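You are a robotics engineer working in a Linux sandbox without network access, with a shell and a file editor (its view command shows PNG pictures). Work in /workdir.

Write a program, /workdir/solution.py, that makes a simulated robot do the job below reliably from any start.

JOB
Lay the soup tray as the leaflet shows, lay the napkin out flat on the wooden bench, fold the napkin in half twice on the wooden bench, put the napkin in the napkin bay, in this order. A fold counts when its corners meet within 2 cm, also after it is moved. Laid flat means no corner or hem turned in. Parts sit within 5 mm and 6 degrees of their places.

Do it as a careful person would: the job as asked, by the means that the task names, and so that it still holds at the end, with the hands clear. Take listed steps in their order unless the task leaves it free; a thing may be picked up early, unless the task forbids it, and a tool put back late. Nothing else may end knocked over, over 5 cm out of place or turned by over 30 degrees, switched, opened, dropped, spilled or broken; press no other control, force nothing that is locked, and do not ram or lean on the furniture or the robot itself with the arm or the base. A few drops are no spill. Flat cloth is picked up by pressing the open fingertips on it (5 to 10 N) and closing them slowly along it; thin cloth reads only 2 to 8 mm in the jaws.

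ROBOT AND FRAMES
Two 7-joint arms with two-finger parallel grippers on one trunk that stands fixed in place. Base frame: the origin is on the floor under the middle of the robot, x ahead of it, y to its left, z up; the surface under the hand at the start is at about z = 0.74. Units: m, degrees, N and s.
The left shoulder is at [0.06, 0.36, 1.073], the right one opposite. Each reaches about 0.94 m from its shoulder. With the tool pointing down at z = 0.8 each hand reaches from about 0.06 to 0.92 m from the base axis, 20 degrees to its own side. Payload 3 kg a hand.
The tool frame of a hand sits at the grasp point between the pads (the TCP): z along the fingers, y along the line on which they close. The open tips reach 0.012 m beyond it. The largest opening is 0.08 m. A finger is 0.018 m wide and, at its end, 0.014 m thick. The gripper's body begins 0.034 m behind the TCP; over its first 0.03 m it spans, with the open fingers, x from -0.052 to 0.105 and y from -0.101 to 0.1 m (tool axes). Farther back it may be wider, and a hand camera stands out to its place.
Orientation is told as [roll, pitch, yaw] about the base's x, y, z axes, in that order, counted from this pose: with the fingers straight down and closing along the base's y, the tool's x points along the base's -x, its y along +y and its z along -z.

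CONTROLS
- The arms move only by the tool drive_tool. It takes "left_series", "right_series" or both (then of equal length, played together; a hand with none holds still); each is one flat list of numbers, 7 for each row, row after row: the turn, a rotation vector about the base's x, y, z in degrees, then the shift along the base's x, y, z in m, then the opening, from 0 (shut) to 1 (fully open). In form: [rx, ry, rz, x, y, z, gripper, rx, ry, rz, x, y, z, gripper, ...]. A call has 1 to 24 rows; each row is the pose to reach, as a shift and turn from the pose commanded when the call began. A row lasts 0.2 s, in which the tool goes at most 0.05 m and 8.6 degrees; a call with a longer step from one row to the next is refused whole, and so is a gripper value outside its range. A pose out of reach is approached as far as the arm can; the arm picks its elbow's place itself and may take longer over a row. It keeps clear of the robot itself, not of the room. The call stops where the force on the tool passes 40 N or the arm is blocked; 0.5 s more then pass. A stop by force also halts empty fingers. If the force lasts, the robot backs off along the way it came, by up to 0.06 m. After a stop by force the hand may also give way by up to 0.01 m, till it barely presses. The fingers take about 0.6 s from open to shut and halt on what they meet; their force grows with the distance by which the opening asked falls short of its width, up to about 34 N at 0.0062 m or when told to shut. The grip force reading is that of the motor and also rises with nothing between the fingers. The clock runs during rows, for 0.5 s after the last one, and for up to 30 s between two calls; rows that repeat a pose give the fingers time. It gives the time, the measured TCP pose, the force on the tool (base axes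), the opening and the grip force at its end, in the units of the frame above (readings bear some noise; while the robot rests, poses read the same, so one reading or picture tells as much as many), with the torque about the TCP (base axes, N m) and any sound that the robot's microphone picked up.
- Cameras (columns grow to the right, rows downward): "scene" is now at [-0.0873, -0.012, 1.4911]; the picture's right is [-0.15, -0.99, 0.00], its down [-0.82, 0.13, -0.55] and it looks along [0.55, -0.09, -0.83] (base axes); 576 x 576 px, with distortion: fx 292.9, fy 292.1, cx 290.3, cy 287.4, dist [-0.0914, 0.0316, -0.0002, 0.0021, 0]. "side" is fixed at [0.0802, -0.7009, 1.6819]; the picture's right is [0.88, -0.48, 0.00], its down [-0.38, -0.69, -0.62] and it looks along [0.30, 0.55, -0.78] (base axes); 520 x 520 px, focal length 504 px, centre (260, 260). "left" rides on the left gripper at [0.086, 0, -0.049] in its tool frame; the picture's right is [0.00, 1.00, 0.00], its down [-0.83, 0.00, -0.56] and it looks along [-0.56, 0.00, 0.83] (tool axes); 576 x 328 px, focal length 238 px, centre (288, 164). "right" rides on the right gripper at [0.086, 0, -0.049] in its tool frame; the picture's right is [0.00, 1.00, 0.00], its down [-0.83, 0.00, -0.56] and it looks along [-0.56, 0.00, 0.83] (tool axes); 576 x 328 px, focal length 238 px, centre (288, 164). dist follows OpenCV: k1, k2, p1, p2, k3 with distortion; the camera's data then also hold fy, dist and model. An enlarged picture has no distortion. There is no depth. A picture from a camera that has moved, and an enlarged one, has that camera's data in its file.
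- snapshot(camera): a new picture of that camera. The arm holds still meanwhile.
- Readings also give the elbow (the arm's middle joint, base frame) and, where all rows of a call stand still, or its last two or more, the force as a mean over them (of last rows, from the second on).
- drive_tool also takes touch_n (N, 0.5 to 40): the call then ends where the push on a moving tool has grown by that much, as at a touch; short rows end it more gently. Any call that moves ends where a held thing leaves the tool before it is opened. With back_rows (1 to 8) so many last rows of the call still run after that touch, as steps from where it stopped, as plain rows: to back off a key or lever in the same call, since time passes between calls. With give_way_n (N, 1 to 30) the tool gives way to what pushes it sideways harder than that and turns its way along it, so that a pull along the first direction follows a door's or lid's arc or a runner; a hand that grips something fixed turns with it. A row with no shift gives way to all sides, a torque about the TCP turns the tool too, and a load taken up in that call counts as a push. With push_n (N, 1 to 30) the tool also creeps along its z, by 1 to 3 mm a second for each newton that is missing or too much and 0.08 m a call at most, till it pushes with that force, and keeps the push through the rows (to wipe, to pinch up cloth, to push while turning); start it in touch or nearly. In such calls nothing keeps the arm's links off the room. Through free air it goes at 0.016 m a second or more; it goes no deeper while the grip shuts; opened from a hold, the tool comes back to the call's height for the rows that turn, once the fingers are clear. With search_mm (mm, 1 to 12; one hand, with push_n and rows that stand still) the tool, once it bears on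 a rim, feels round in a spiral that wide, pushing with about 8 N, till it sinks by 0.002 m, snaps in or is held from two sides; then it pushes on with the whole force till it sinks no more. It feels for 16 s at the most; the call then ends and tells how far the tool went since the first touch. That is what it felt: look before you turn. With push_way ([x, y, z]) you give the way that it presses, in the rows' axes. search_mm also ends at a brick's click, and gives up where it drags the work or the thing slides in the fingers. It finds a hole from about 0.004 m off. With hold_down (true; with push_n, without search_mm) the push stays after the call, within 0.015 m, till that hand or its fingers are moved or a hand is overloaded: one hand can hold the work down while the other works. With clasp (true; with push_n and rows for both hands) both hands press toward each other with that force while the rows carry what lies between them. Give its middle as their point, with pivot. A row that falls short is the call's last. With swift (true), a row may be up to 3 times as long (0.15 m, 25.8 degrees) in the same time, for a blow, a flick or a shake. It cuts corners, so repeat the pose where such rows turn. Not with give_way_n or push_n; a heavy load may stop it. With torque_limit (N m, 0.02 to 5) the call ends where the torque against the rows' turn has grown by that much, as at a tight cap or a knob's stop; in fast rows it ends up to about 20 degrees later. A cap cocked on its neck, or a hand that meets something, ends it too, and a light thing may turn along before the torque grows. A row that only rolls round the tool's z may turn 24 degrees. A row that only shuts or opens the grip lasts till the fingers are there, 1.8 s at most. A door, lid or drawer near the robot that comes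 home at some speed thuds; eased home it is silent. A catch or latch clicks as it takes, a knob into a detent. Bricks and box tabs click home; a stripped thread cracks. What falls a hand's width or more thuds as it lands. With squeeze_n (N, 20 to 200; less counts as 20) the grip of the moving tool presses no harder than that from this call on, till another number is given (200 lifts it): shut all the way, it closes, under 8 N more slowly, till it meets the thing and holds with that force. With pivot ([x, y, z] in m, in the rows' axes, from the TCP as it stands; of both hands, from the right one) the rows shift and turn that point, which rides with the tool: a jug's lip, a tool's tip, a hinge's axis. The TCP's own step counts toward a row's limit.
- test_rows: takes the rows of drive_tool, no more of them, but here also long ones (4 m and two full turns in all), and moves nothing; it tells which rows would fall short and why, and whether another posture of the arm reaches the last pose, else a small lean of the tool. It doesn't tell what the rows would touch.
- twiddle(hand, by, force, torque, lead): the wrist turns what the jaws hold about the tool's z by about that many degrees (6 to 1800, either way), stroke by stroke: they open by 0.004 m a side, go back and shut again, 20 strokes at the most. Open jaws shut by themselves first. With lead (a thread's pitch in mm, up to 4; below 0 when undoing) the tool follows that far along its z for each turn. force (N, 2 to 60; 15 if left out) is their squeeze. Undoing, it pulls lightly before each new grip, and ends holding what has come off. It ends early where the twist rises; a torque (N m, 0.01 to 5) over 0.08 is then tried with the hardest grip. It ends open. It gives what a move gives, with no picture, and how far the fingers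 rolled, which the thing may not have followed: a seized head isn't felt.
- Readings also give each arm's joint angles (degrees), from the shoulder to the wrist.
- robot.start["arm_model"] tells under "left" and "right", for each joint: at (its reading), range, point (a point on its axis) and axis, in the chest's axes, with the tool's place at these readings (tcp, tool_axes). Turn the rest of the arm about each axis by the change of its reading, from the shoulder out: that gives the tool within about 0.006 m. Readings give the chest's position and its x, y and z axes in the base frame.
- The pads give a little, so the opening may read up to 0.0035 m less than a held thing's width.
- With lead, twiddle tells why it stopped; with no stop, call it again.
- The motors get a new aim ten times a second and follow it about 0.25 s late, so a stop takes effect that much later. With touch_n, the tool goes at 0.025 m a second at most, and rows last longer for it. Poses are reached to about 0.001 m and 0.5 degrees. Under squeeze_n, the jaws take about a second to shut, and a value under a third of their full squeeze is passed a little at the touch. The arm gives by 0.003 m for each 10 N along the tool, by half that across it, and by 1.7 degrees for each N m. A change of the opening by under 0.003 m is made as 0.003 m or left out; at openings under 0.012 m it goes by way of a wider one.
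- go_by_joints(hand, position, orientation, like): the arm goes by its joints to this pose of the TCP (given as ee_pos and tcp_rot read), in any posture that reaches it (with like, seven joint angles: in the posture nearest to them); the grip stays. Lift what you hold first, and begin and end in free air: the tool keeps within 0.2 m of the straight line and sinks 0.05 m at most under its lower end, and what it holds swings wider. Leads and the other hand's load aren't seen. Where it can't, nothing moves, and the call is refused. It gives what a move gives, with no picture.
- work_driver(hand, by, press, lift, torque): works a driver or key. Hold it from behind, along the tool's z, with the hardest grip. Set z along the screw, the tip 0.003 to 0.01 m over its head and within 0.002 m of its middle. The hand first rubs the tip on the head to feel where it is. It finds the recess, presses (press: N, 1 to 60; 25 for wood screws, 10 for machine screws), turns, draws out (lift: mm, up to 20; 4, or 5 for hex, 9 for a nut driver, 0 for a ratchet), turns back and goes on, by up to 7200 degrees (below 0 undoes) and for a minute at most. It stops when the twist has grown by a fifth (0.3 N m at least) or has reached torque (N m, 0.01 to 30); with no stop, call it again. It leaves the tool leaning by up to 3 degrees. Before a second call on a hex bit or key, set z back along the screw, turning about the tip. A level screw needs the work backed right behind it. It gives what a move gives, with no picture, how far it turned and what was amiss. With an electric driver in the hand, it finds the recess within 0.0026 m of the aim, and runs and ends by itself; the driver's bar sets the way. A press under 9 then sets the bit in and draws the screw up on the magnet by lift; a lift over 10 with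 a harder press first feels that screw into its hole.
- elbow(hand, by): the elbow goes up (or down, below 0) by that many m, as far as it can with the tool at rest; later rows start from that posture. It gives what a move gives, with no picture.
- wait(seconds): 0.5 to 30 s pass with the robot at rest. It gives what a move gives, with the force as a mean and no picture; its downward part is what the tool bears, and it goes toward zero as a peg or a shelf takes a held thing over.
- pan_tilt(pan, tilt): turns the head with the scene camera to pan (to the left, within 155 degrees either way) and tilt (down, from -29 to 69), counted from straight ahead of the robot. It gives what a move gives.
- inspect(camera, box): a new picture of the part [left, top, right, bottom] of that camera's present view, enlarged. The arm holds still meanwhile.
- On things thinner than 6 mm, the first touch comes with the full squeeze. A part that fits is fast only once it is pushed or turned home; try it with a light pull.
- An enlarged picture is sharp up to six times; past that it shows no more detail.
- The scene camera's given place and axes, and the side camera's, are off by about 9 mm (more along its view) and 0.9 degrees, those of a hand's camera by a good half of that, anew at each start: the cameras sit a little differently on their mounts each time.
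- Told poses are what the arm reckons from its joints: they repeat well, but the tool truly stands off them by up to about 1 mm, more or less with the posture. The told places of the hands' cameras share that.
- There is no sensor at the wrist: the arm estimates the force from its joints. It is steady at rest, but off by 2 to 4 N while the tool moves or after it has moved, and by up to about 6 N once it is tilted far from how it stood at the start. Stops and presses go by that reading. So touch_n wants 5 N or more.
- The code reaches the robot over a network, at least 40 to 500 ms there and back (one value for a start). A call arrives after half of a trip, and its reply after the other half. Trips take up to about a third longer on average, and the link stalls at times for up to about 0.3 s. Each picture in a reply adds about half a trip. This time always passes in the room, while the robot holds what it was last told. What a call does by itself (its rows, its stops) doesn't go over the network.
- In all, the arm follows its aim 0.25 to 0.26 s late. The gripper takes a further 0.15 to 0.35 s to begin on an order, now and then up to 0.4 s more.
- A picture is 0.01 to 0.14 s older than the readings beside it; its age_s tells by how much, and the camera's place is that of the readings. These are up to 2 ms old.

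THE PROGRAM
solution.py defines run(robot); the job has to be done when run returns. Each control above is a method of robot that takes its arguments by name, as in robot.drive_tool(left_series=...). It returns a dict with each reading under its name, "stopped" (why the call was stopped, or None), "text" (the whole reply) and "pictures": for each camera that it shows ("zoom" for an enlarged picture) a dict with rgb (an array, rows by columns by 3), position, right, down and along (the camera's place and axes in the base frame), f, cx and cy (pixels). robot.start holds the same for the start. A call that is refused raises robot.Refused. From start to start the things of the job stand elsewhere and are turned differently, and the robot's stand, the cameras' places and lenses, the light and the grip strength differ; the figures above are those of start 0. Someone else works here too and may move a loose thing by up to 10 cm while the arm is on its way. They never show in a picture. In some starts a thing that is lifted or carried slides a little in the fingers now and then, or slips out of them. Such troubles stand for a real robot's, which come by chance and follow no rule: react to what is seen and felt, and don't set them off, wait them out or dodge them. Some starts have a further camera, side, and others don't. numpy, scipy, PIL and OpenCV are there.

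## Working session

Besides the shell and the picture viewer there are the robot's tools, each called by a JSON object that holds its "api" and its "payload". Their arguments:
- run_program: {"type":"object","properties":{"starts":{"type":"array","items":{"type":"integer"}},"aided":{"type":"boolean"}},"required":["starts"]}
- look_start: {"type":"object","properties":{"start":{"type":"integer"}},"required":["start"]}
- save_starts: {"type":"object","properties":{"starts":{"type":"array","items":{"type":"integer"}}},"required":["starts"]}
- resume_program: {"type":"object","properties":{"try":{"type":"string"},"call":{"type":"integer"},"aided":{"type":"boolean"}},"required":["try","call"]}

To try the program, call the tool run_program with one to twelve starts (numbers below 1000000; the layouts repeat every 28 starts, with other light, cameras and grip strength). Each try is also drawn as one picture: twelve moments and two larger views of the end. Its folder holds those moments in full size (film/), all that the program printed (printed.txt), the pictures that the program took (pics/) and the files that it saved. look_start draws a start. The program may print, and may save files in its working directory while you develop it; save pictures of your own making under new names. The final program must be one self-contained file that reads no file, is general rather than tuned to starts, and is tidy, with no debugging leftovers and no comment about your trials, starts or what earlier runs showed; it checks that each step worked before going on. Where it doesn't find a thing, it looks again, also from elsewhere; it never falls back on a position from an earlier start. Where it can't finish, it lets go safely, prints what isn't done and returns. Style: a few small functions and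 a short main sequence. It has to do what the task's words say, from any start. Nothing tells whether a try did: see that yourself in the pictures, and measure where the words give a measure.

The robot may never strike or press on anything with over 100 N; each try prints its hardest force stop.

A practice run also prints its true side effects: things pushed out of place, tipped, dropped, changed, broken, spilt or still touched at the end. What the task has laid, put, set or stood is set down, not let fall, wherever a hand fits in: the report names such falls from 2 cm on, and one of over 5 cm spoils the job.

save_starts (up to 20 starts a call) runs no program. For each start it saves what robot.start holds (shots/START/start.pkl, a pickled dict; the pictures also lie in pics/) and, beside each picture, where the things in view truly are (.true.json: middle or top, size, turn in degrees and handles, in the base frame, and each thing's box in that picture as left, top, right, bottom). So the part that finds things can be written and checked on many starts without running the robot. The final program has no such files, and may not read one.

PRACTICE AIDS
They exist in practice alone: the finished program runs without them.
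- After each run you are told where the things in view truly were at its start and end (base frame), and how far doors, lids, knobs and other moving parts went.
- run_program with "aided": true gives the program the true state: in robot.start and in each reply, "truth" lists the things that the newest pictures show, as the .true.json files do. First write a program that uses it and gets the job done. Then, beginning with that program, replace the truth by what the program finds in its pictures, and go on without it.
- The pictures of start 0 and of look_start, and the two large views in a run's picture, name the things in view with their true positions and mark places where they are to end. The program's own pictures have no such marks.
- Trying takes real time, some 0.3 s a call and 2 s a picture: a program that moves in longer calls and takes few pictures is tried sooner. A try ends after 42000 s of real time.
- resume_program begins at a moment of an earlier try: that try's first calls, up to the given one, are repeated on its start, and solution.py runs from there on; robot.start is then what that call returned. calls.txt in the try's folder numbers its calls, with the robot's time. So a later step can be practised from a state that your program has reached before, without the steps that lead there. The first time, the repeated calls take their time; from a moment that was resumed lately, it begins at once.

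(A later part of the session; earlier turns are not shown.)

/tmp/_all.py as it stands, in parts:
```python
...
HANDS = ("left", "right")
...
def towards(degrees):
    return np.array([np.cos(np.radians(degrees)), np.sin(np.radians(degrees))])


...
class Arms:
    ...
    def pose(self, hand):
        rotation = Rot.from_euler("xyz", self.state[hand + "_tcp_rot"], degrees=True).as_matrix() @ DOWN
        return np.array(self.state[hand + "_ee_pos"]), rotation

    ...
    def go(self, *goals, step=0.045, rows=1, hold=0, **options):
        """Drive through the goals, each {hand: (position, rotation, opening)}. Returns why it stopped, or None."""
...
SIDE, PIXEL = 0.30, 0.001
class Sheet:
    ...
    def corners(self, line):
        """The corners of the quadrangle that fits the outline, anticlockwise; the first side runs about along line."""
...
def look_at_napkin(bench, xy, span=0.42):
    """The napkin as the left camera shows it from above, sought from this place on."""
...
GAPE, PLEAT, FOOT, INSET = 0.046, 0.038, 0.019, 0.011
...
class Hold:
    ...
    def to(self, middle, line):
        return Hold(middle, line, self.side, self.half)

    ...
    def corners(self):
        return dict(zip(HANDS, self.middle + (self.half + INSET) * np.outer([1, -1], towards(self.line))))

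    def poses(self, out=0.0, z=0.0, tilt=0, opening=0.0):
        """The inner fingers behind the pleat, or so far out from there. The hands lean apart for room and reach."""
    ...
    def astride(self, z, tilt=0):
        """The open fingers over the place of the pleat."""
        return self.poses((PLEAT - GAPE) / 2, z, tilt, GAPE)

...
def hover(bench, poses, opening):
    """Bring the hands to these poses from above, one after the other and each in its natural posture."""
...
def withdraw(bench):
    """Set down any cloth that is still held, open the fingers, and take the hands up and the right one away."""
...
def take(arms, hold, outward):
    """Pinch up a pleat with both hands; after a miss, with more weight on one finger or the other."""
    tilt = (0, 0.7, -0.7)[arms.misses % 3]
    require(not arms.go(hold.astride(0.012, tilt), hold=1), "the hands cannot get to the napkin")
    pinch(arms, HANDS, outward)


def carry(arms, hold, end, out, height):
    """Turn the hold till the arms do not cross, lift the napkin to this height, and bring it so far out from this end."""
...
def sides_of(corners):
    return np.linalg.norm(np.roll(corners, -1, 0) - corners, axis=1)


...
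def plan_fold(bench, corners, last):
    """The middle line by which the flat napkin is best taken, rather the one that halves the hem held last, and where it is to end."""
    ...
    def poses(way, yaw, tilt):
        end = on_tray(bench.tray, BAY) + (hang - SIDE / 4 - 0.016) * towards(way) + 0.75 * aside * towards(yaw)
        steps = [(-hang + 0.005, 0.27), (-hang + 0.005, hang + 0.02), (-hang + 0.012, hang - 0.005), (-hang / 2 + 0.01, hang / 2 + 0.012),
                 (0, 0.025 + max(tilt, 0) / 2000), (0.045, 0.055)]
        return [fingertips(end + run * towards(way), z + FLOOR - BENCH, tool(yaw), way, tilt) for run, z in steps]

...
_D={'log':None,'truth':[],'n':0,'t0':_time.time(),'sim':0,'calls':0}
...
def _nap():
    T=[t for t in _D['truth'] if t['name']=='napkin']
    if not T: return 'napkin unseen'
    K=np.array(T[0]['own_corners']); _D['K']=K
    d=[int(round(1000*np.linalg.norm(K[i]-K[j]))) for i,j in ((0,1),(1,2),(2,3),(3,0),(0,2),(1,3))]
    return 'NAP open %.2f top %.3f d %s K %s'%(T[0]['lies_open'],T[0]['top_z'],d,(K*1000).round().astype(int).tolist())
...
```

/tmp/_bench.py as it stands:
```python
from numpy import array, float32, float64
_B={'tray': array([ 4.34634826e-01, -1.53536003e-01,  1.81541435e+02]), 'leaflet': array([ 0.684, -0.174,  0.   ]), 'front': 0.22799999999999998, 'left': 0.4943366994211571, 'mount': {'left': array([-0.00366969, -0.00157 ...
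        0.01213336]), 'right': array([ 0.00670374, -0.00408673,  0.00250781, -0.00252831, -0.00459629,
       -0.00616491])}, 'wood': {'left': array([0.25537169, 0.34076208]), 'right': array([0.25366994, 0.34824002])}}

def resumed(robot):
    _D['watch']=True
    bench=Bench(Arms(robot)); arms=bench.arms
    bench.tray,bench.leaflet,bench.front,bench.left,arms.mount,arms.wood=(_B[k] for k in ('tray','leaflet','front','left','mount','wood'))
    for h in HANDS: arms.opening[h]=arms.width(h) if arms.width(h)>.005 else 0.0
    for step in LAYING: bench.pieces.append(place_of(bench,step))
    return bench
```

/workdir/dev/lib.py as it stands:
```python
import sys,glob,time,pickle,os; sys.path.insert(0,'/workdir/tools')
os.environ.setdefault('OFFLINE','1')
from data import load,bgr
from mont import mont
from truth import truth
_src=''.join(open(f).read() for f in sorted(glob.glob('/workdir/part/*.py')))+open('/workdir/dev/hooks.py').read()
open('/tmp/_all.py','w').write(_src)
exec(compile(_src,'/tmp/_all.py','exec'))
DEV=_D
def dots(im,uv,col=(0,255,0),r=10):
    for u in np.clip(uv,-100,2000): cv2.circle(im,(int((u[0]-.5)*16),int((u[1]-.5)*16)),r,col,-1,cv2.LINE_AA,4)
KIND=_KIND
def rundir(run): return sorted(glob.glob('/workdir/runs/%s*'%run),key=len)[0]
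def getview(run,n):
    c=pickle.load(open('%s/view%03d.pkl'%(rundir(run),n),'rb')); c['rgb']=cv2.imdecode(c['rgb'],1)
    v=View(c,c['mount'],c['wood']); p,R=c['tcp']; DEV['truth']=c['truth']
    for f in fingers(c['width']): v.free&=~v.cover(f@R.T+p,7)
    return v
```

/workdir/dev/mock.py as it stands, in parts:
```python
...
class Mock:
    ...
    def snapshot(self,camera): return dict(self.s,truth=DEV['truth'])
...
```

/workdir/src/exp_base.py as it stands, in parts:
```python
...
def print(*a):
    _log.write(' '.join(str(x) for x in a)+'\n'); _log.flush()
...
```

```bash
cd /workdir && cat tools/trace.py | head -50; python tools/trace.py 081_start2 081_start8 081_start9 081_start14 081_start19 081_start23 2>&1 | cut -c1-200
```

```text
"""trace.py RUN_startS...: corner offsets from flat to bay. strip: upper minus lower (towards open edge, along the fold)"""
import sys,re,numpy as np
for run in sys.argv[1:]:
    print('==',run); on=False; stage=-1
    for l in open('/workdir/runs/%s/log.txt'%run):
        if l.startswith('STAGE 0'): on=True; stage=0
        if l.startswith('TROUBLE'):
            if on: print('  ',l.strip())
            on=False
        if not on: continue
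        if l.startswith(('fold 1','bay')): print('  ',l.strip()[:150])
        m=re.search(r'top ([\d.]+) d (\[.*?\]) K (\[\[.*\]\])',l)
        if not m: continue
        K=np.array(eval(m[3]),float); d=eval(m[2]); tag=' '.join(l.split()[:2]) if l.startswith(('STAGE',' sheet')) else l.split('(')[0].strip()
        if l.startswith('STAGE'):
            stage=int(l.split()[1]); 
            if stage==3: on=False
            if stage: continue
        if max(d)<120: print('   %-10s max %2d top %s'%(tag,max(d),m[1][2:]),(K[:,:2]-K[:,:2].mean(0)).round().astype(int).tolist(),(K[:,2]-740).astype(int).tolist())
        elif min(d)<80:
            P=[(0,1),(3,2)] if d[0]<d[1] else [(0,3),(1,2)]
            print('   %-10s top %s'%(tag,m[1][2:]),[(K[a]-K[b]).astype(int).tolist() for a,b in P],'at',[K[a,:2].astype(int).tolist() for a,b in P])
        else: print('   %-10s'%tag,d,(K[:,2]-740).astype(int).tolist())
== 081_start2
   STAGE 0    [304, 285, 294, 302, 425, 412] [1, 2, 2, 1]
   fold 1 ([0.5093 0.3308] 61.43 1 0.1392) 0 ([0.52 0.4209] 90 1 0.1392) 2.16 last ([0.6649 0.2359] 60 -1 0.1429)
   pinched    [263, 294, 257, 305, 404, 389] [1, 2, 3, 1]
   hang       top 937 [[43, -1, -7], [6, -8, -4]] at [[681, 287], [678, 553]]
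   open       top 768 [[36, -26, 0], [8, -5, 5]] at [[647, 270], [651, 568]]
   sheet v72  top 768 [[36, -26, 0], [8, -5, 5]] at [[647, 270], [651, 568]]
   sheet v73  top 756 [[38, -24, 0], [8, 1, 8]] at [[648, 310], [650, 608]]
   sheet v74  top 756 [[38, -23, 0], [8, 3, 7]] at [[648, 314], [651, 607]]
   face       top 757 [[39, -23, 0], [12, 10, 11]] at [[649, 318], [648, 618]]
   turned     max 64 top 797 [[12, -11], [-25, 14], [3, 12], [10, -14]] [1, 1, 44, 47]
   open       max 55 top 776 [[12, -6], [-24, 20], [4, 4], [8, -20]] [1, 1, 36, 21]
   sheet v75  max 52 top 763 [[12, -2], [-25, 22], [1, -4], [11, -16]] [1, 1, 23, 1]
   sheet v76  max 49 top 761 [[2, 8], [-20, -24], [2, 8], [15, 8]] [-14, 1, 21, -14]
   face       max 54 top 763 [[-1, 14], [-23, -26], [10, 0], [14, 12]] [9, 0, 23, 14]
   bay (449.8 359.8 40) 0
   over bay   top 042 [[1, -20, 220], [16, 17, -5]] at [[455, -130], [473, -140]]
   in bay     max 95 top 817 [[-2, 25], [-21, -46], [9, 4], [15, 17]] [63, 7, 73, 69]
   open       max 88 top 813 [[-1, 22], [-20, -54], [11, 10], [11, 23]] [44, 6, 41, 35]
   sheet v78  max 90 top 813 [[-2, 24], [-12, -64], [5, 18], [9, 22]] [7, 6, 15, 7]
   STAGE 0    [300, 301, 300, 306, 431, 423] [2, 8, 3, 3]
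   fold 1 ([0.5874 0.3464] 60.31 -1 0.1408) 0.1152 ([0.52 0.4209] 90 1 0.1408) 2.195 last ([0.4301 0.4359] 60 1 0.1447)
   pinched    [262, 302, 261, 308, 407, 397] [2, 8, 4, 3]
   hang       top 937 [[34, 37, -3], [12, 0, 3]] at [[737, 317], [677, 564]]
   open       top 767 [[6, -2, 4], [-4, 4, 5]] at [[644, 271], [646, 577]]
   sheet v89  top 757 [[6, -2, 4], [-4, 4, 5]] at [[644, 271], [646, 577]]
   sheet v90  top 757 [[7, -1, 4], [-2, 6, 5]] at [[646, 309], [646, 614]]
   face       top 758 [[7, 0, 5], [0, 0, 10]] at [[646, 310], [646, 615]]
   turned     max 55 top 795 [[3, -1], [-3, 0], [3, 10], [-4, -10]] [6, 1, 55, 33]
   open       max 19 top 772 [[3, 4], [-3, 6], [3, -2], [-3, -8]] [5, 1, 17, 8]
   sheet v91  max 15 top 757 [[0, 4], [-4, 6], [4, -3], [0, -8]] [1, 0, 8, 1]
   sheet v92  max 22 top 757 [[-3, 2], [-7, -9], [3, 7], [8, 1]] [-7, -11, 0, -8]
   face       max 31 top 767 [[-1, -1], [-10, -5], [4, 2], [8, 4]] [15, 0, 27, 13]
   bay (449.9 359.9 40) 0
   over bay   max 34 top 043 [[0, -1], [-13, 3], [3, -5], [9, 2]] [290, 274, 303, 291]
   in bay     max 32 top 817 [[0, -2], [-12, 2], [4, -4], [9, 3]] [65, 50, 77, 65]
   open       max 22 top 794 [[-1, 0], [-13, -2], [7, -2], [6, 2]] [32, 25, 33, 24]
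   sheet v94  max 25 top 786 [[-3, 3], [-14, -3], [8, -1], [8, 2]] [15, 6, 18, 9]
== 081_start8
   STAGE 0    [302, 304, 296, 298, 424, 424] [1, 1, 5, 1]
   fold 1 ([0.5809 0.3109] 52.82 1 0.1399) 0 ([0.52 0.3726] 90 1 0.1399) 2.063 last ([0.7249 0.1912] 50 -1 0.1409)
   pinched    [262, 304, 256, 303, 399, 399] [1, 1, 5, 1]
   hang       top 929 [[-1, 2, -1], [-9, 3, -4]] at [[680, 518], [688, 225]]
   open       top 757 [[-10, -5, 0], [-15, -1, -3]] at [[640, 521], [634, 226]]
   sheet v67  top 757 [[-10, -5, 0], [-15, -1, -3]] at [[640, 521], [634, 226]]
   sheet v68  top 756 [[-12, -2, 3], [-15, 0, -3]] at [[639, 556], [640, 266]]
   face       top 758 [[-10, -8, 5], [-15, 0, -3]] at [[639, 560], [640, 266]]
   turned     max 49 top 790 [[-9, 2], [5, -1], [10, -1], [-5, 0]] [46, 49, 5, 1]
   open       max 26 top 774 [[-10, -1], [6, -3], [10, 1], [-6, 3]] [21, 24, 5, 1]
   sheet v69  max 22 top 771 [[-9, -2], [5, -8], [11, 4], [-6, 6]] [8, 13, 4, 0]
   sheet v70  max 21 top 769 [[2, -8], [7, 6], [-4, 10], [-4, -8]] [6, 9, 0, -2]
   face       max 22 top 769 [[3, -7], [8, 4], [-5, 9], [-5, -5]] [10, 20, 19, 5]
   bay (462.9 372.9 40) 0
   over bay   max 32 top 040 [[6, -7], [7, -1], [-4, 7], [-9, 2]] [286, 300, 298, 273]
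   in bay     max 31 top 814 [[6, -7], [7, -1], [-5, 6], [-9, 2]] [60, 74, 72, 48]
   open       max 42 top 793 [[6, -9], [10, 3], [-6, 7], [-12, -1]] [30, 43, 48, 7]
   sheet v72  max 28 top 776 [[8, -11], [6, 6], [-10, 11], [-2, -7]] [13, 19, 14, 6]
== 081_start9
   STAGE 0    [301, 301, 290, 300, 424, 419] [2, 3, 3, 1]
   fold 1 ([0.5321 0.3131] 50.59 1 0.1389) 0 ([0.52 0.371] 90 1 0.1389) 2.202 last ([0.4471 0.3825] 50 1 0.1391)
   pinched    [260, 306, 255, 304, 402, 396] [2, 3, 3, 1]
   hang       top 935 [[-3, 4, -2], [-22, -11, -10]] at [[680, 517], [708, 241]]
   open       top 756 [[-2, 1, 0], [-4, 5, -1]] at [[644, 521], [639, 223]]
   sheet v76  top 756 [[-2, 1, 0], [-4, 5, -1]] at [[644, 521], [639, 223]]
   sheet v77  top 756 [[-2, -2, -7], [-3, 3, -1]] at [[644, 560], [634, 262]]
   face       top 756 [[-4, 1, 1], [-3, 3, -1]] at [[643, 565], [634, 263]]
   turned     max 45 top 799 [[2, 2], [2, -4], [0, 0], [-4, 2]] [46, 33, 2, 1]
   open       max 16 top 778 [[1, -4], [2, -6], [0, 3], [-2, 6]] [13, 10, 2, 1]
   sheet v78  max 14 top 760 [[3, -3], [3, -6], [-1, 3], [-4, 6]] [3, 1, 2, 1]
   sheet v79  max 13 top 760 [[3, 2], [5, 2], [-3, -1], [-6, -4]] [0, -3, -1, -2]
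   face       max 17 top 759 [[2, 2], [5, 4], [-1, -2], [-7, -3]] [18, 12, 10, 4]
   bay (443 353 40) 0
   over bay   max 15 top 036 [[2, -2], [6, 2], [-2, 2], [-6, 0]] [296, 291, 287, 283]
   in bay     max 18 top 812 [[2, -4], [6, 2], [-2, 2], [-6, 0]] [72, 66, 61, 57]
   open       max 14 top 792 [[6, -1], [5, 1], [-2, -1], [-8, 0]] [24, 21, 26, 24]
   sheet v81  max 17 top 778 [[7, -1], [7, -1], [-4, 0], [-9, 2]] [10, 7, 8, 7]
== 081_start14
   STAGE 0    [295, 303, 292, 300, 423, 418] [1, 10, 1, 1]
   fold 1 ([0.5442 0.3128] 49.04 1 0.1397) 0 ([0.54 0.371] 90 1 0.1397) 2.121 last ([0.6775 0.1927] 50 -1 0.1424)
   pinched    [254, 304, 263, 304, 402, 397] [1, 10, 1, 1]
   hang       top 936 [[-8, 0, 1], [-28, 2, 12]] at [[705, 512], [669, 229]]
   open       top 766 [[-9, 1, -9], [-13, 1, 7]] at [[656, 522], [655, 222]]
   sheet v77  top 757 [[-9, 1, -9], [-13, 1, 7]] at [[656, 522], [655, 222]]
   sheet v78  top 755 [[-8, -4, -12], [-11, 3, 9]] at [[658, 559], [651, 262]]
   face       top 760 [[-11, 6, -9], [-11, 3, 9]] at [[657, 563], [651, 262]]
   turned     max 50 top 795 [[-5, 0], [1, -7], [8, 3], [-3, 5]] [49, 34, 1, 10]
   open       max 30 top 772 [[-7, -6], [3, -8], [8, 5], [-4, 8]] [25, 14, 1, 9]
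   sheet v79  max 22 top 770 [[-9, -8], [4, -6], [8, 6], [-4, 9]] [5, 1, 1, 1]
   sheet v80  max 22 top 766 [[8, -5], [6, 2], [-6, 5], [-8, -2]] [1, -9, -14, -6]
   face       max 21 top 766 [[8, -8], [6, 4], [-6, 7], [-8, -2]] [17, 13, 15, 9]
   bay (441.3 351.3 40) 0
   over bay   max 22 top 037 [[6, -12], [8, 1], [-4, 8], [-8, 3]] [292, 292, 294, 284]
   in bay     max 22 top 812 [[7, -11], [8, 2], [-5, 7], [-9, 3]] [66, 67, 70, 59]
   open       max 26 top 792 [[9, -10], [5, 3], [-7, 7], [-7, -1]] [21, 22, 33, 29]
   sheet v82  max 28 top 781 [[9, -13], [8, 1], [-8, 9], [-9, 2]] [11, 7, 7, 7]
== 081_start19
   STAGE 0    [303, 296, 301, 299, 428, 420] [6, 8, 1, 7]
   fold 1 ([0.5485 0.2324] 109.9 1 0.1389) 0.1963 ([0.54 0.3225] 90 1 0.1389) 2.054 last ([0.5317 0.3785] 20 1 0.1412)
   pinched    [263, 304, 262, 299, 404, 395] [6, 8, 1, 7]
   hang       top 931 [[-14, 3, -1], [-8, 4, 1]] at [[699, 470], [698, 195]]
   open       top 765 [[0, 1, -9], [-23, -1, 0]] at [[668, 472], [644, 175]]
   sheet v70  top 758 [[0, 1, -9], [-24, -2, 0]] at [[668, 472], [644, 174]]
   sheet v71  top 756 [[0, -15, -13], [-18, -5, 0]] at [[667, 501], [653, 215]]
   face       top 756 [[-11, -4, -10], [-18, -5, 0]] at [[654, 512], [653, 215]]
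   turned     max 61 top 798 [[-2, 20], [5, -1], [7, -8], [-10, -12]] [52, 46, 1, 1]
   open       max 34 top 779 [[2, 14], [1, -8], [8, 0], [-10, -4]] [27, 13, 1, 1]
   sheet v72  max 22 top 774 [[0, 6], [3, -5], [8, 1], [-10, -2]] [19, 1, 1, 1]
   sheet v73  max 28 top 765 [[-8, 1], [4, 3], [0, 6], [3, -10]] [18, 2, -8, -1]
   face       max 22 top 765 [[-4, -2], [3, 3], [-2, 7], [3, -9]] [20, 5, 6, 0]
   bay (444 354 40) 0
   over bay   max 29 top 039 [[-2, -13], [6, 3], [-6, 10], [1, 0]] [299, 285, 282, 276]
   in bay     max 30 top 814 [[-4, -13], [6, 4], [-5, 10], [2, -1]] [74, 59, 57, 47]
   open       max 27 top 790 [[0, -7], [2, 3], [-1, 7], [-2, -4]] [34, 22, 28, 7]
   sheet v75  max 16 top 776 [[-5, 0], [4, 2], [-1, 8], [2, -8]] [19, 7, 7, 7]
== 081_start23
   STAGE 0    [305, 293, 299, 302, 423, 424] [1, 3, 1, 3]
   fold 1 ([0.5476 0.1785] 8.836 -1 0.1379) 0.4766 ([0.52 0.3709] 90 1 0.1379) 2.071 last ([0.6766 0.2603] 100 -1 0.1185)
   pinched    [304, 260, 303, 263, 401, 400] [1, 3, 1, 4]
   hang       top 931 [[6, 2, 1], [23, 27, 5]] at [[684, 517], [716, 247]]
   open       top 757 [[10, 4, 0], [13, 3, 2]] at [[650, 524], [647, 223]]
   sheet v62  top 757 [[10, 4, 0], [13, 3, 2]] at [[650, 524], [647, 223]]
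   sheet v63  top 757 [[10, 5, 1], [13, 4, 2]] at [[651, 564], [646, 265]]
   face       top 760 [[12, 2, 5], [14, 4, 2]] at [[650, 567], [647, 265]]
   turned     max 49 top 795 [[5, -4], [6, 3], [-8, -1], [-4, 3]] [44, 3, 1, 50]
   open       max 20 top 774 [[3, -8], [7, 4], [-6, 4], [-3, -1]] [14, 3, 1, 17]
   sheet v64  max 17 top 764 [[5, -6], [5, 4], [-9, 4], [-1, -1]] [3, 2, 1, 4]
   sheet v65  max 18 top 764 [[6, 6], [-3, 4], [-3, -10], [1, 0]] [-2, -3, -1, 2]
   face       max 21 top 764 [[5, 4], [-3, 4], [-2, -6], [1, 0]] [20, 15, 3, 18]
   bay (194.7 284.7 26) 2.472
   over bay   max 19 top 040 [[-5, -6], [0, 3], [8, 3], [-4, 0]] [297, 298, 286, 291]
   in bay     max 18 top 808 [[-4, -7], [0, 3], [8, 3], [-4, 1]] [64, 65, 53, 57]
   open       max 18 top 792 [[-4, -5], [-2, 2], [9, 1], [-3, 1]] [52, 50, 41, 42]
   sheet v67  max 20 top 787 [[-5, -7], [-4, 1], [10, 6], [-2, -1]] [8, 9, 11, 7]
   sheet v68  max 20 top 787 [[-5, -7], [-4, 1], [10, 6], [-2, -1]] [8, 9, 11, 7]
   sheet v69  max 20 top 787 [[-5, -7], [-4, 1], [10, 6], [-2, -1]] [8, 9, 11, 7]
   sheet v70  max 20 top 787 [[-5, -7], [-4, 1], [10, 6], [-2, -1]] [8, 9, 11, 7]
   sheet v71  max 20 top 787 [[-5, -7], [-4, 1], [10, 6], [-2, -1]] [8, 9, 11, 7]
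```

```bash
cd /workdir && cat dev/hooks.py | cut -c1-220; cat dev/cloth_run.py | cut -c1-200; cat build.py
```

```text
# ---- dev hooks
import time as _time, pickle as _pickle, os as _os
np.set_printoptions(suppress=True, precision=4, linewidth=200)
_KIND={'straw bowl stand':'stand','clay soup bowl':'bowl','soup bowl lid':'lid','sauce dish':'dish','cork coaster':'coaster','red clay tumbler':'tumbler','salt shaker':'shaker'}
_D={'log':None,'truth':[],'n':0,'t0':_time.time(),'sim':0,'calls':0}
def _fmt(x):
    if isinstance(x,(float,np.floating)): return '%.4g'%x
    if isinstance(x,(tuple,list)): return '('+' '.join(_fmt(y) for y in x)+')'
    if isinstance(x,np.ndarray): return '['+' '.join(_fmt(y) for y in np.round(x.astype(float),4).ravel())+']'
    return str(x)
def note(*a):
    line=' '.join(_fmt(x) for x in a)
    if _os.environ.get('OFFLINE'):
        if _os.environ['OFFLINE']=='1': print(line)
        return
    if _D['log'] is None: _D['log']=open('log.txt','a')
    _D['log'].write(line+'\n'); _D['log'].flush()
def note_move(arms,path,origin,options):
    s=arms.state; _D['sim']=s['time_s']
    note('  go t=%.1f r=%d'%(s['time_s'],_time.time()-_D['t0']),s['stopped'] or '',options or '',*[(h[0],np.array(s[h+'_ee_pos']),np.array(s[h+'_tcp_rot']),'err',round(1000*np.linalg.norm(s[h+'_ee_pos']-origin[h][0]),1),
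def note_view(arms,hand,reply,view):
    _D['n']+=1; _D['truth']=reply.get('truth') or []
    note('  view',_D['n'],hand,np.array(arms.state[hand+'_joint angles']))
    pic=dict(view.picture); pic['rgb']=cv2.imencode('.png',pic['rgb'])[1]
    pic.update(tcp=arms.pose(hand),width=arms.width(hand),mount=arms.mount[hand],wood=arms.wood[hand],truth=_D['truth'],hand=hand)
    _pickle.dump(pic,open('view%03d.pkl'%_D['n'],'wb'))
def _true(piece):
    T=[t for t in _D['truth'] if _KIND.get(t['name'])==piece.kind]
    if not T: return ''
    t=min(T,key=lambda t:distance(t['centre'],piece.middle))
    return 'true err %s tilt %s'%(_fmt(((piece.middle-t['centre'])*1000).round(1)),t['tilt'])
def note_piece(tag,piece,before=None):
    note(' ',tag,piece.kind,piece.middle,'tilt %.1f m %.2f c %.2f'%(piece.tilt(),piece.match,getattr(piece,'colour',-1)),'' if before is None else ('moved',((piece.middle-before.middle)*1000).round(1)),_true(piece))
def note_tray(tag,tray,quality,mount=None):
    T=[t for t in _D['truth'] if t['name']=='soup tray']
    note(' ',tag,tray,'q %.2f'%quality,'' if mount is None else np.r_[np.degrees(mount[:3]),mount[3:]*1000].round(2),T and (T[0]['centre'],T[0]['yaw']))
def note_leaflet(L):
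    T=[t for t in _D['truth'] if 'leaflet' in t['name']]
    note('  leaflet',L,T and L-np.r_[T[0]['centre'][:2]-.0965*towards(T[0]['yaw']+90),T[0]['yaw']+90])
def note_held(arms,held,seen):
    s=seen.within(*arms.pose('right')); T=[t for t in _D['truth'] if _KIND.get(t['name'])==held.kind]
    p,R=arms.pose('right')
    tr=T and ((min((np.array(t['centre']) for t in T),key=lambda c:distance(c,seen.middle))-p)@R-held.middle)*1000
    note('  held',held.kind,'seen-model',((s.middle-held.middle)*1000).round(1),'turn %.1f m %.2f'%(angle(s.axis,held.axis),seen.match),'true-model',tr if len(T)==0 else tr.round(1))
def _nap():
    T=[t for t in _D['truth'] if t['name']=='napkin']
    if not T: return 'napkin unseen'
    K=np.array(T[0]['own_corners']); _D['K']=K
    d=[int(round(1000*np.linalg.norm(K[i]-K[j]))) for i,j in ((0,1),(1,2),(2,3),(3,0),(0,2),(1,3))]
    return 'NAP open %.2f top %.3f d %s K %s'%(T[0]['lies_open'],T[0]['top_z'],d,(K*1000).round().astype(int).tolist())
def note_sheet(sheet):
    note(' sheet v%d share %.3f whole %d'%(_D['n'],sheet.share,sheet.whole),sheet.middle,_nap())
def note_cloth(arms,tag):
    if not _D.get('watch'): return note(' ',tag,[arms.width(h) for h in HANDS])
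    r=arms.robot.snapshot(camera='scene'); _D['truth']=r.get('truth') or []
    note(' ',tag,[arms.width(h) for h in HANDS],_nap())
def _snap(arms,tag,cams):
    _D['k']=_D.get('k',0)+1
    for c in cams:
        r=arms.robot.snapshot(camera=c); cv2.imwrite('s%03d_%s_%s.jpg'%(_D['k'],tag.replace(' ','_'),c[0]),r['pictures'][c]['rgb'][...,::-1])
def _off(hold):
    K=_D['K']; out=[]
    for h,c in hold.corners().items():
        k=K[np.argsort(np.linalg.norm(K[:,:2]-c,axis=1))[:2]]
        out.append([(int(1000*(q[:2]-c)@towards(hold.way)),int(1000*(q[:2]-c)@towards(hold.line)),int(1000*(q[2]-BENCH))) for q in k if distance(q,c)<0.1])
    return out
def note_snap(arms,tag,end=None,cams=HANDS):
    if _D.get('watch') and tag in _D.get('snaps',()): _snap(arms,tag,cams)
    if tag in ('low','down') and tag not in _D.get('snaps',()): return
    note_cloth(arms,tag)
    if end is not None and 'K' in _D and _D.get('watch'): note('  OFF',_off(end))
def note_corners(hold,corners):
    _nap(); K=_D.get('K')
    note('  corners',*[None if c is None else ('moved',((c-e)*1000).round(0),'err',None if K is None else ((c-K[np.linalg.norm(K[:,:2]-c,axis=1).argmin(),:2])*1000).round(0)) for c,e in zip(corners,hold.corners().values(
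def note_fold(n):
    note('STAGE',n,'t=%d'%_D['sim'],_nap())
def next_variant(end):
    if end.half>0.115: _D['v']=_D.get('v',0)+1
    KNOB.update(two=int(_D.get('v',0)%3>0))
    note('variant',KNOB['two'],0,end.half)
def note_strip(bench,end):
    if not _D.get('watch'): return
    arms=bench.arms
    arms.go({h:(at(arms.pose(h)[0],BENCH+0.06),) for h in HANDS})
    arms.go(end.wider(-0.025).astride(0.07),hold=1)
    for h in HANDS: bench.look(h)
    note('STRIPVIEWS',_D['n']-1,_D['n'],str(end),_nap())
def note_quarter(bench,corners):
    pass
def enough_lays():
    _D['flats']=_D.get('flats',0)+1; note('FLAT',_D['flats'])
    return _D['flats']>=_D.get('want',1) or _D['sim']>_D.get('limit',1e9)-130

def note_step(bench,name):
    note('STEP',name,'t=%d'%_D['sim'])
    if name.startswith('lay the tray'): _pickle.dump(dict(tray=bench.tray,leaflet=bench.leaflet,front=bench.front,left=bench.left,mount=bench.arms.mount,wood=bench.arms.wood),open('bench.pkl','wb'))
import re as _re
def start_no(robot):
    m=_re.search(r'start(\d+)',_os.getcwd())
    key=tuple(np.round(robot.start['left_ee_pos'],3))
    return int(m[1]) if m else _STARTS.get(key,0)
def setup(robot):
    _D['watch']=True
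    bench=Bench(Arms(robot))
    robot.pan_tilt(pan=22,tilt=52)
    bench.rest("right"); bench.find_tray("left"); bench.find_edges(); bench.rest("left")
    bench.find_tray("right"); bench.find_leaflet(); bench.travel("right",*STANDBY)
    for step in LAYING: bench.pieces.append(place_of(bench,step))
    _pickle.dump(dict(tray=bench.tray,leaflet=bench.leaflet,front=bench.front,left=bench.left,mount=bench.arms.mount,wood=bench.arms.wood),open('bench.pkl','wb'))
    return bench
def run(robot):
    global PLEAT,FOOT
    s=start_no(robot); note('start',s,_os.getcwd())
    _D['limit']=700; _D['snaps']=('in bay',)
    bench=setup(robot)
    try: serve_napkin(bench); note('DONE')
    except Unfinished as trouble: note('UNFINISHED',trouble)
    except Exception:
        import traceback; note('CRASH',traceback.format_exc())
_ORDER=[0,1,3,5,7,11,12,13,15,20,21,22]
_STARTS={(0.496, 0.175, 1.02): 0, (0.518, 0.177, 1.041): 1, (0.601, 0.231, 1.052): 2, (0.539, 0.196, 1.068): 3, (0.577, 0.224, 1.039): 4, (0.5, 0.152, 0.999): 5, (0.602, 0.341, 1.073): 6, (0.406, 0.05
"""python build.py [final] [extra.py]: join part/*.py into solution.py"""
import glob,sys
src=''.join(open(f).read() for f in sorted(glob.glob('/workdir/part/*.py')))
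if 'final' in sys.argv: src=''.join(l for l in src.splitlines(True) if not l.rstrip().endswith('# DEV'))
else:
    src+=open('/workdir/dev/hooks.py').read()
    for f in sys.argv[1:]: src+='\n\n'+open(f).read()
compile(src,'solution.py','exec'); open('/workdir/solution.py','w').write(src); print(len(src.splitlines()),'lines')
import dis,builtins,types
def _codes(c):
    yield c
    for k in c.co_consts:
        if isinstance(k,types.CodeType): yield from _codes(k)
top=compile(src,'solution.py','exec')
made={i.argval for c in _codes(top) for i in dis.get_instructions(c) if i.opname in('STORE_NAME','STORE_GLOBAL')}|set(dir(builtins))
bad={(i.argval,c.co_name) for c in _codes(top) for i in dis.get_instructions(c) if i.opname in('LOAD_GLOBAL','LOAD_NAME') and i.argval not in made}
print('UNDEFINED',bad) if bad else print('names ok')
```

```bash
cd /workdir && cat dev/top.py | head -30; python dev/top.py 480 0.24 081_start2:91 081_start8:69 081_start9:78 081_start14:79 081_start19:72 081_start23:64
```

```text
"""top.py size span run:view ... : top views round the true corners' middle, with the true corners marked"""
import sys,re
_a=sys.argv; sys.argv=['x']
exec(open('/workdir/dev/lib.py').read())
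size,span=int(_a[1]),float(_a[2]); ims=[]
for t in _a[3:]:
    run,n=t.split(':'); n=int(n)
    pic=pickle.load(open('/workdir/runs/%s/view%03d.pkl'%(run,n),'rb')); v=getview(run,n)
    K=np.array([x for x in pic['truth'] if x['name']=='napkin'][0]['own_corners']); mid=np.array([x for x in pic['truth'] if x['name']=='napkin'][0]['centre'][:2])
    px=span/size; c=mid-span/2
    im=ground(v,np.ascontiguousarray(v.picture['rgb']),BENCH+.002,c,(size,size),px)
    im=np.ascontiguousarray(im[::-1,::-1,::-1]).astype(np.uint8)
    for j,k in enumerate(K):
        q=size-1-((k[:2]-c)/px); cv2.circle(im,(int(q[1]),int(q[0])),3,[(0,255,255),(255,255,0),(255,0,255),(0,255,0)][j],1)
    cv2.putText(im,t.split('start')[1],(3,14),0,0.5,(0,255,255)); ims.append(im)
n=max(1,1700//size)
while len(ims)%n and len(ims)>n: ims.append(np.zeros_like(ims[0]))
cv2.imwrite('/workdir/view/a.png',np.vstack([np.hstack(ims[i:i+n]) for i in range(0,len(ims),n)]))
```

View /workdir/view/a.png

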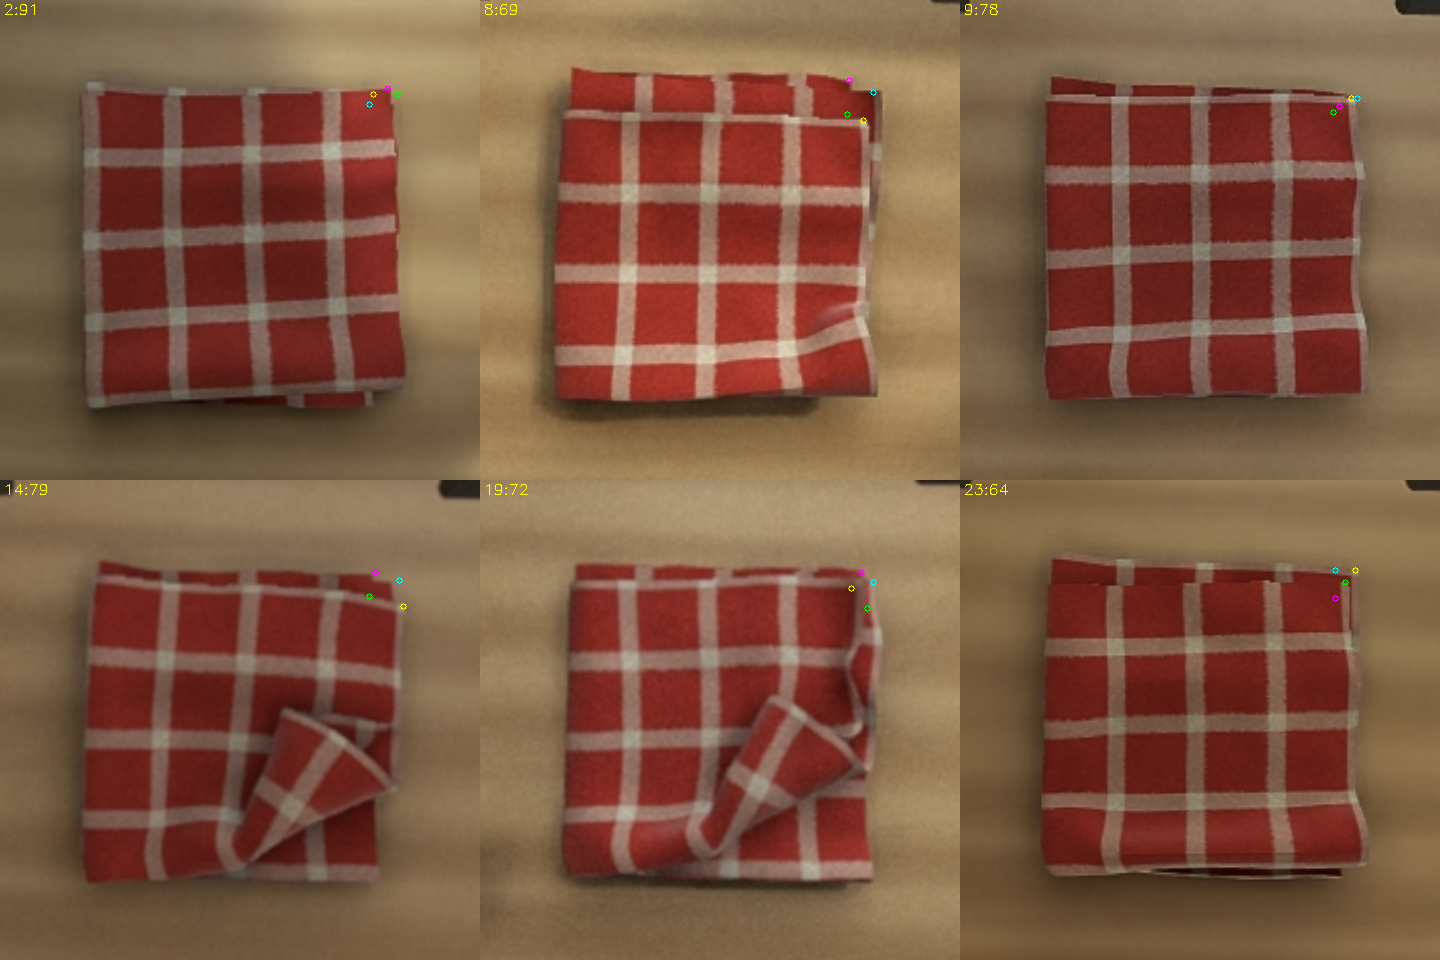

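```bash
cd /workdir && cat dev/res.sh; cat dev/exp/e79.py | cut -c1-220
```

```text
#!/bin/bash
# res.sh RUN exp.py : dev build for a resume, with the bench of that run
cd /workdir
python - "$1" <<'P' > /tmp/_bench.py
import sys,pickle,glob,numpy as np
d=pickle.load(open(sorted(glob.glob('/workdir/runs/%s*'%sys.argv[1]),key=len)[0]+'/bench.pkl','rb'))
print('from numpy import array, float32, float64\n_B=%r'%{k:(v if not isinstance(v,np.floating) else float(v)) for k,v in d.items()})
print('''
def resumed(robot):
    _D['watch']=True
    bench=Bench(Arms(robot)); arms=bench.arms
    bench.tray,bench.leaflet,bench.front,bench.left,arms.mount,arms.wood=(_B[k] for k in ('tray','leaflet','front','left','mount','wood'))
    for h in HANDS: arms.opening[h]=arms.width(h) if arms.width(h)>.005 else 0.0
    for step in LAYING: bench.pieces.append(place_of(bench,step))
    return bench
''')
P
python build.py /tmp/_bench.py "${@:2}"
def run(robot):
    bench=resumed(robot); _D['limit']=560
    try: serve_napkin(bench); note('DONE')
    except Unfinished as trouble: note('UNFINISHED',trouble)
    print(''.join(l[:200].rstrip()+'\n' for l in open('log.txt') if l[0]!=' ' and not l.startswith('repose')))
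```

```bash
cd /workdir && cat > dev/exp/e82.py <<'EOF'
def run(robot):
    bench=resumed(robot); arms=bench.arms
    sheet=look_at_napkin(bench,(0.55,0.35)); K0=_D['K'].copy()
    hold,end=plan_fold(bench,sheet.corners(90),None)
    end=end.to(end.middle+[0.03,0],end.line)
    d=(K0[:,:2]-K0[:,:2].mean(0)); a=d@towards(hold.way); b=d@towards(hold.line)
    idx={(sa,sb):int(np.argmax(sa*a+sb*b)) for sa in(-1,1) for sb in(-1,1)}
    def off(tag):
        r=robot.snapshot(camera='scene'); _D['truth']=r['truth']; _nap(); K=_D['K']; back=towards(end.way+180); p=(arms.pose('left')[0]+arms.pose('right')[0])/2
        print('%-14s'%tag,' | '.join('U-L %3d lat %3d dz %3d Lx %3d'%(1000*(K[idx[-1,s]]-K[idx[1,s]])[:2]@back,1000*(K[idx[-1,s]]-K[idx[1,s]])[:2]@towards(end.line),1000*(K[idx[-1,s]]-K[idx[1,s]])[2],1000*(K[idx[1,s]]-p)[:2]@back) for s in(1,-1)),'top %.3f'%[t for t in _D['truth'] if t['name']=='napkin'][0]['top_z'])
    P=lambda back,z,tilt:end.poses(PLEAT+FOOT-back,z,tilt)
    hover(bench,hold.astride(0.045),GAPE); take(arms,hold,np.zeros(2))
    carry(arms,hold,end,PLEAT+FOOT-0.16,0.17); off('hang')
    V={'A':[(0.145,0.13,0),(0.075,0.085,20),(0,0.035,38),(-0.02,0.035,38),(-0.05,0.035,38)],
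       'B':[(0.14,0.135,20),(0.09,0.11,38),(0.02,0.06,38),(-0.01,0.035,38),(-0.04,0.035,38)],
       'C':[(0.15,0.12,0),(0.11,0.07,10),(0.06,0.035,25),(0.0,0.025,25),(-0.04,0.025,25)],
       'D':[(0.145,0.13,0),(0.075,0.085,20),(0,0.035,38),(-0.05,0.035,38)]}
    for name,way in V.items():
        for s in way:
            arms.go(P(*s),step=0.02,hold=1); off('%s %d %d %d'%(name,1000*s[0],1000*s[1],s[2]))
        if name!='D':
            arms.go(P(0.05,0.1,10),P(0.16,0.19,0),P(0.16,0.17,0),step=0.03,hold=3); off('hang')
    arms.go({h:(None,None,GAPE) for h in HANDS},rows=4,hold=2); off('open')
    arms.go({h:(p-0.03*r[:,2],) for h,(p,r) in P(*s).items()},step=0.012,hold=1); off('away')
    withdraw(bench); strip=look_at_napkin(bench,end.middle-SIDE/4*towards(end.way),0.3); off('strip'); print(sides_of(strip.corners(90)))
EOF
bash dev/res.sh 073_start1 dev/exp/e82.py; ls -d runs/073_start1*
```

```text
2078 lines
names ok
runs/073_start1
runs/073_start11
runs/073_start12
runs/073_start13
runs/073_start15
```

{"api": "resume_program", "payload": {"try": "073_start1", "call": 131, "aided": true}}

```text
start 1: the program ran to its end; ended at 402 s after 78 calls; force stops 0; side effects: none; picture: runs/082_start1/film.png
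truly, at the start (base frame, m): soup tray middle [0.436, -0.153, 0.751], turned -178.0 degrees; straw bowl stand middle [0.281, -0.448, 0.762], turned -131.0 degrees; clay soup bowl middle [0.294, -0.688, 0.777], turned -140.0 degrees; soup bowl lid middle [0.443, -0.563, 0.771], turned -90.0 degrees; sauce dish middle [0.644, -0.555, 0.757], turned 13.0 degrees; sauce dish middle [0.577, -0.662, 0.767], turned 66.0 degrees; sauce dish middle [0.498, -0.635, 0.767], turned -90.0 degrees; cork coaster middle [0.43, -0.409, 0.754], turned 9.0 degrees; red clay tumbler middle [0.518, -0.459, 0.786], turned -90.0 degrees; salt shaker middle [0.656, -0.468, 0.769], turned -126.0 degrees; napkin middle [0.785, 0.268, 0.756], its own corners [[0.752, 0.24, 0.741], [0.739, 0.266, 0.772], [0.724, 0.328, 0.741], [0.876, 0.213, 0.741]], 28% lying open; wooden bench top [0.63, -0.2, 0.74], turned -90.0 degrees; napkin bay top [0.497, -0.105, 0.746], turned -178.0 degrees; tray leaflet middle [0.78, -0.171, 0.873], turned -90.0 degrees; table ware board middle [0.44, -0.545, 0.745], turned -90.0 degrees
truly, at the end (base frame, m): soup tray middle [0.436, -0.153, 0.751], turned -178.0 degrees; straw bowl stand middle [0.281, -0.448, 0.762], turned -131.0 degrees; clay soup bowl middle [0.294, -0.688, 0.777], turned -140.0 degrees; soup bowl lid middle [0.443, -0.563, 0.771], turned -90.0 degrees; sauce dish middle [0.644, -0.555, 0.757], turned 13.0 degrees; sauce dish middle [0.577, -0.662, 0.767], turned 66.0 degrees; sauce dish middle [0.498, -0.635, 0.767], turned -90.0 degrees; cork coaster middle [0.43, -0.409, 0.754], turned 9.0 degrees; red clay tumbler middle [0.518, -0.459, 0.786], turned -90.0 degrees; salt shaker middle [0.656, -0.468, 0.769], turned -126.0 degrees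; napkin middle [0.534, 0.325, 0.742], its own corners [[0.604, 0.171, 0.741], [0.606, 0.177, 0.741], [0.609, 0.476, 0.741], [0.605, 0.474, 0.741]], 52% lying open; wooden bench top [0.63, -0.2, 0.74], turned -90.0 degrees; napkin bay top [0.497, -0.105, 0.746], turned -178.0 degrees; tray leaflet middle [0.78, -0.171, 0.873], turned -90.0 degrees
hang           U-L   6 lat   1 dz  -2 Lx -15 | U-L  38 lat  15 dz   3 Lx  -7 top 0.931
A 145 130 0    U-L   2 lat  -3 dz   0 Lx  -4 | U-L  26 lat  16 dz  -1 Lx   0 top 0.893
A 75 85 20     U-L   4 lat  -4 dz   0 Lx  72 | U-L   4 lat   6 dz   0 Lx  64 top 0.840
A 0 35 38      U-L   6 lat   1 dz   0 Lx 130 | U-L   4 lat   5 dz   0 Lx 128 top 0.787
A -20 35 38    U-L   5 lat   1 dz   0 Lx 132 | U-L   3 lat   6 dz   0 Lx 130 top 0.787
A -50 35 38    U-L   5 lat   1 dz   0 Lx 132 | U-L   4 lat   6 dz   0 Lx 131 top 0.787
hang           U-L   1 lat   1 dz   0 Lx   0 | U-L  29 lat  20 dz   3 Lx   8 top 0.935
B 140 135 20   U-L   0 lat   3 dz   0 Lx   4 | U-L  25 lat   6 dz   5 Lx   6 top 0.896
B 90 110 38    U-L   2 lat   2 dz   0 Lx  56 | U-L   3 lat   7 dz   0 Lx  63 top 0.863
B 20 60 38     U-L   7 lat   1 dz   0 Lx 118 | U-L   3 lat   6 dz   0 Lx 116 top 0.811
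B -10 35 38    U-L   4 lat   2 dz   0 Lx 134 | U-L   1 lat   7 dz   0 Lx 132 top 0.786
B -40 35 38    U-L   4 lat   1 dz   0 Lx 133 | U-L   2 lat   6 dz   0 Lx 130 top 0.787
hang           U-L   0 lat   2 dz   0 Lx  -6 | U-L  32 lat  17 dz   3 Lx   4 top 0.934
C 150 120 0    U-L   1 lat  -1 dz   0 Lx   1 | U-L   0 lat   5 dz   1 Lx   1 top 0.884
C 110 70 10    U-L  15 lat   0 dz  -1 Lx  44 | U-L   0 lat   5 dz   0 Lx  40 top 0.829
C 60 35 25     U-L  15 lat   0 dz  -1 Lx  97 | U-L   0 lat   5 dz   0 Lx  91 top 0.788
C 0 25 25      U-L   4 lat   3 dz   0 Lx 136 | U-L   0 lat   5 dz   0 Lx 136 top 0.778
C -40 25 25    U-L   4 lat   3 dz   0 Lx 135 | U-L   0 lat   5 dz   0 Lx 135 top 0.778
hang           U-L   1 lat   3 dz   0 Lx  -4 | U-L  36 lat  20 dz   3 Lx   4 top 0.935
D 145 130 0    U-L   1 lat   1 dz   0 Lx   1 | U-L  16 lat  11 dz   1 Lx   5 top 0.893
D 75 85 20     U-L  11 lat   2 dz  -1 Lx  74 | U-L   0 lat   7 dz   0 Lx  72 top 0.840
D 0 35 38      U-L   5 lat   2 dz   0 Lx 132 | U-L   0 lat   5 dz   0 Lx 132 top 0.786
D -50 35 38    U-L   5 lat   2 dz   0 Lx 132 | U-L   0 lat   5 dz   0 Lx 132 top 0.787
open           U-L   4 lat   2 dz   0 Lx 132 | U-L   2 lat   5 dz   0 Lx 131 top 0.768
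away           U-L   4 lat   2 dz   0 Lx 151 | U-L   2 lat   5 dz   0 Lx 150 top 0.753
strip          U-L   4 lat   2 dz   0 Lx 128 | U-L   2 lat   5 dz   0 Lx 127 top 0.753
[0.3037 0.1526 0.3079 0.1498]
```

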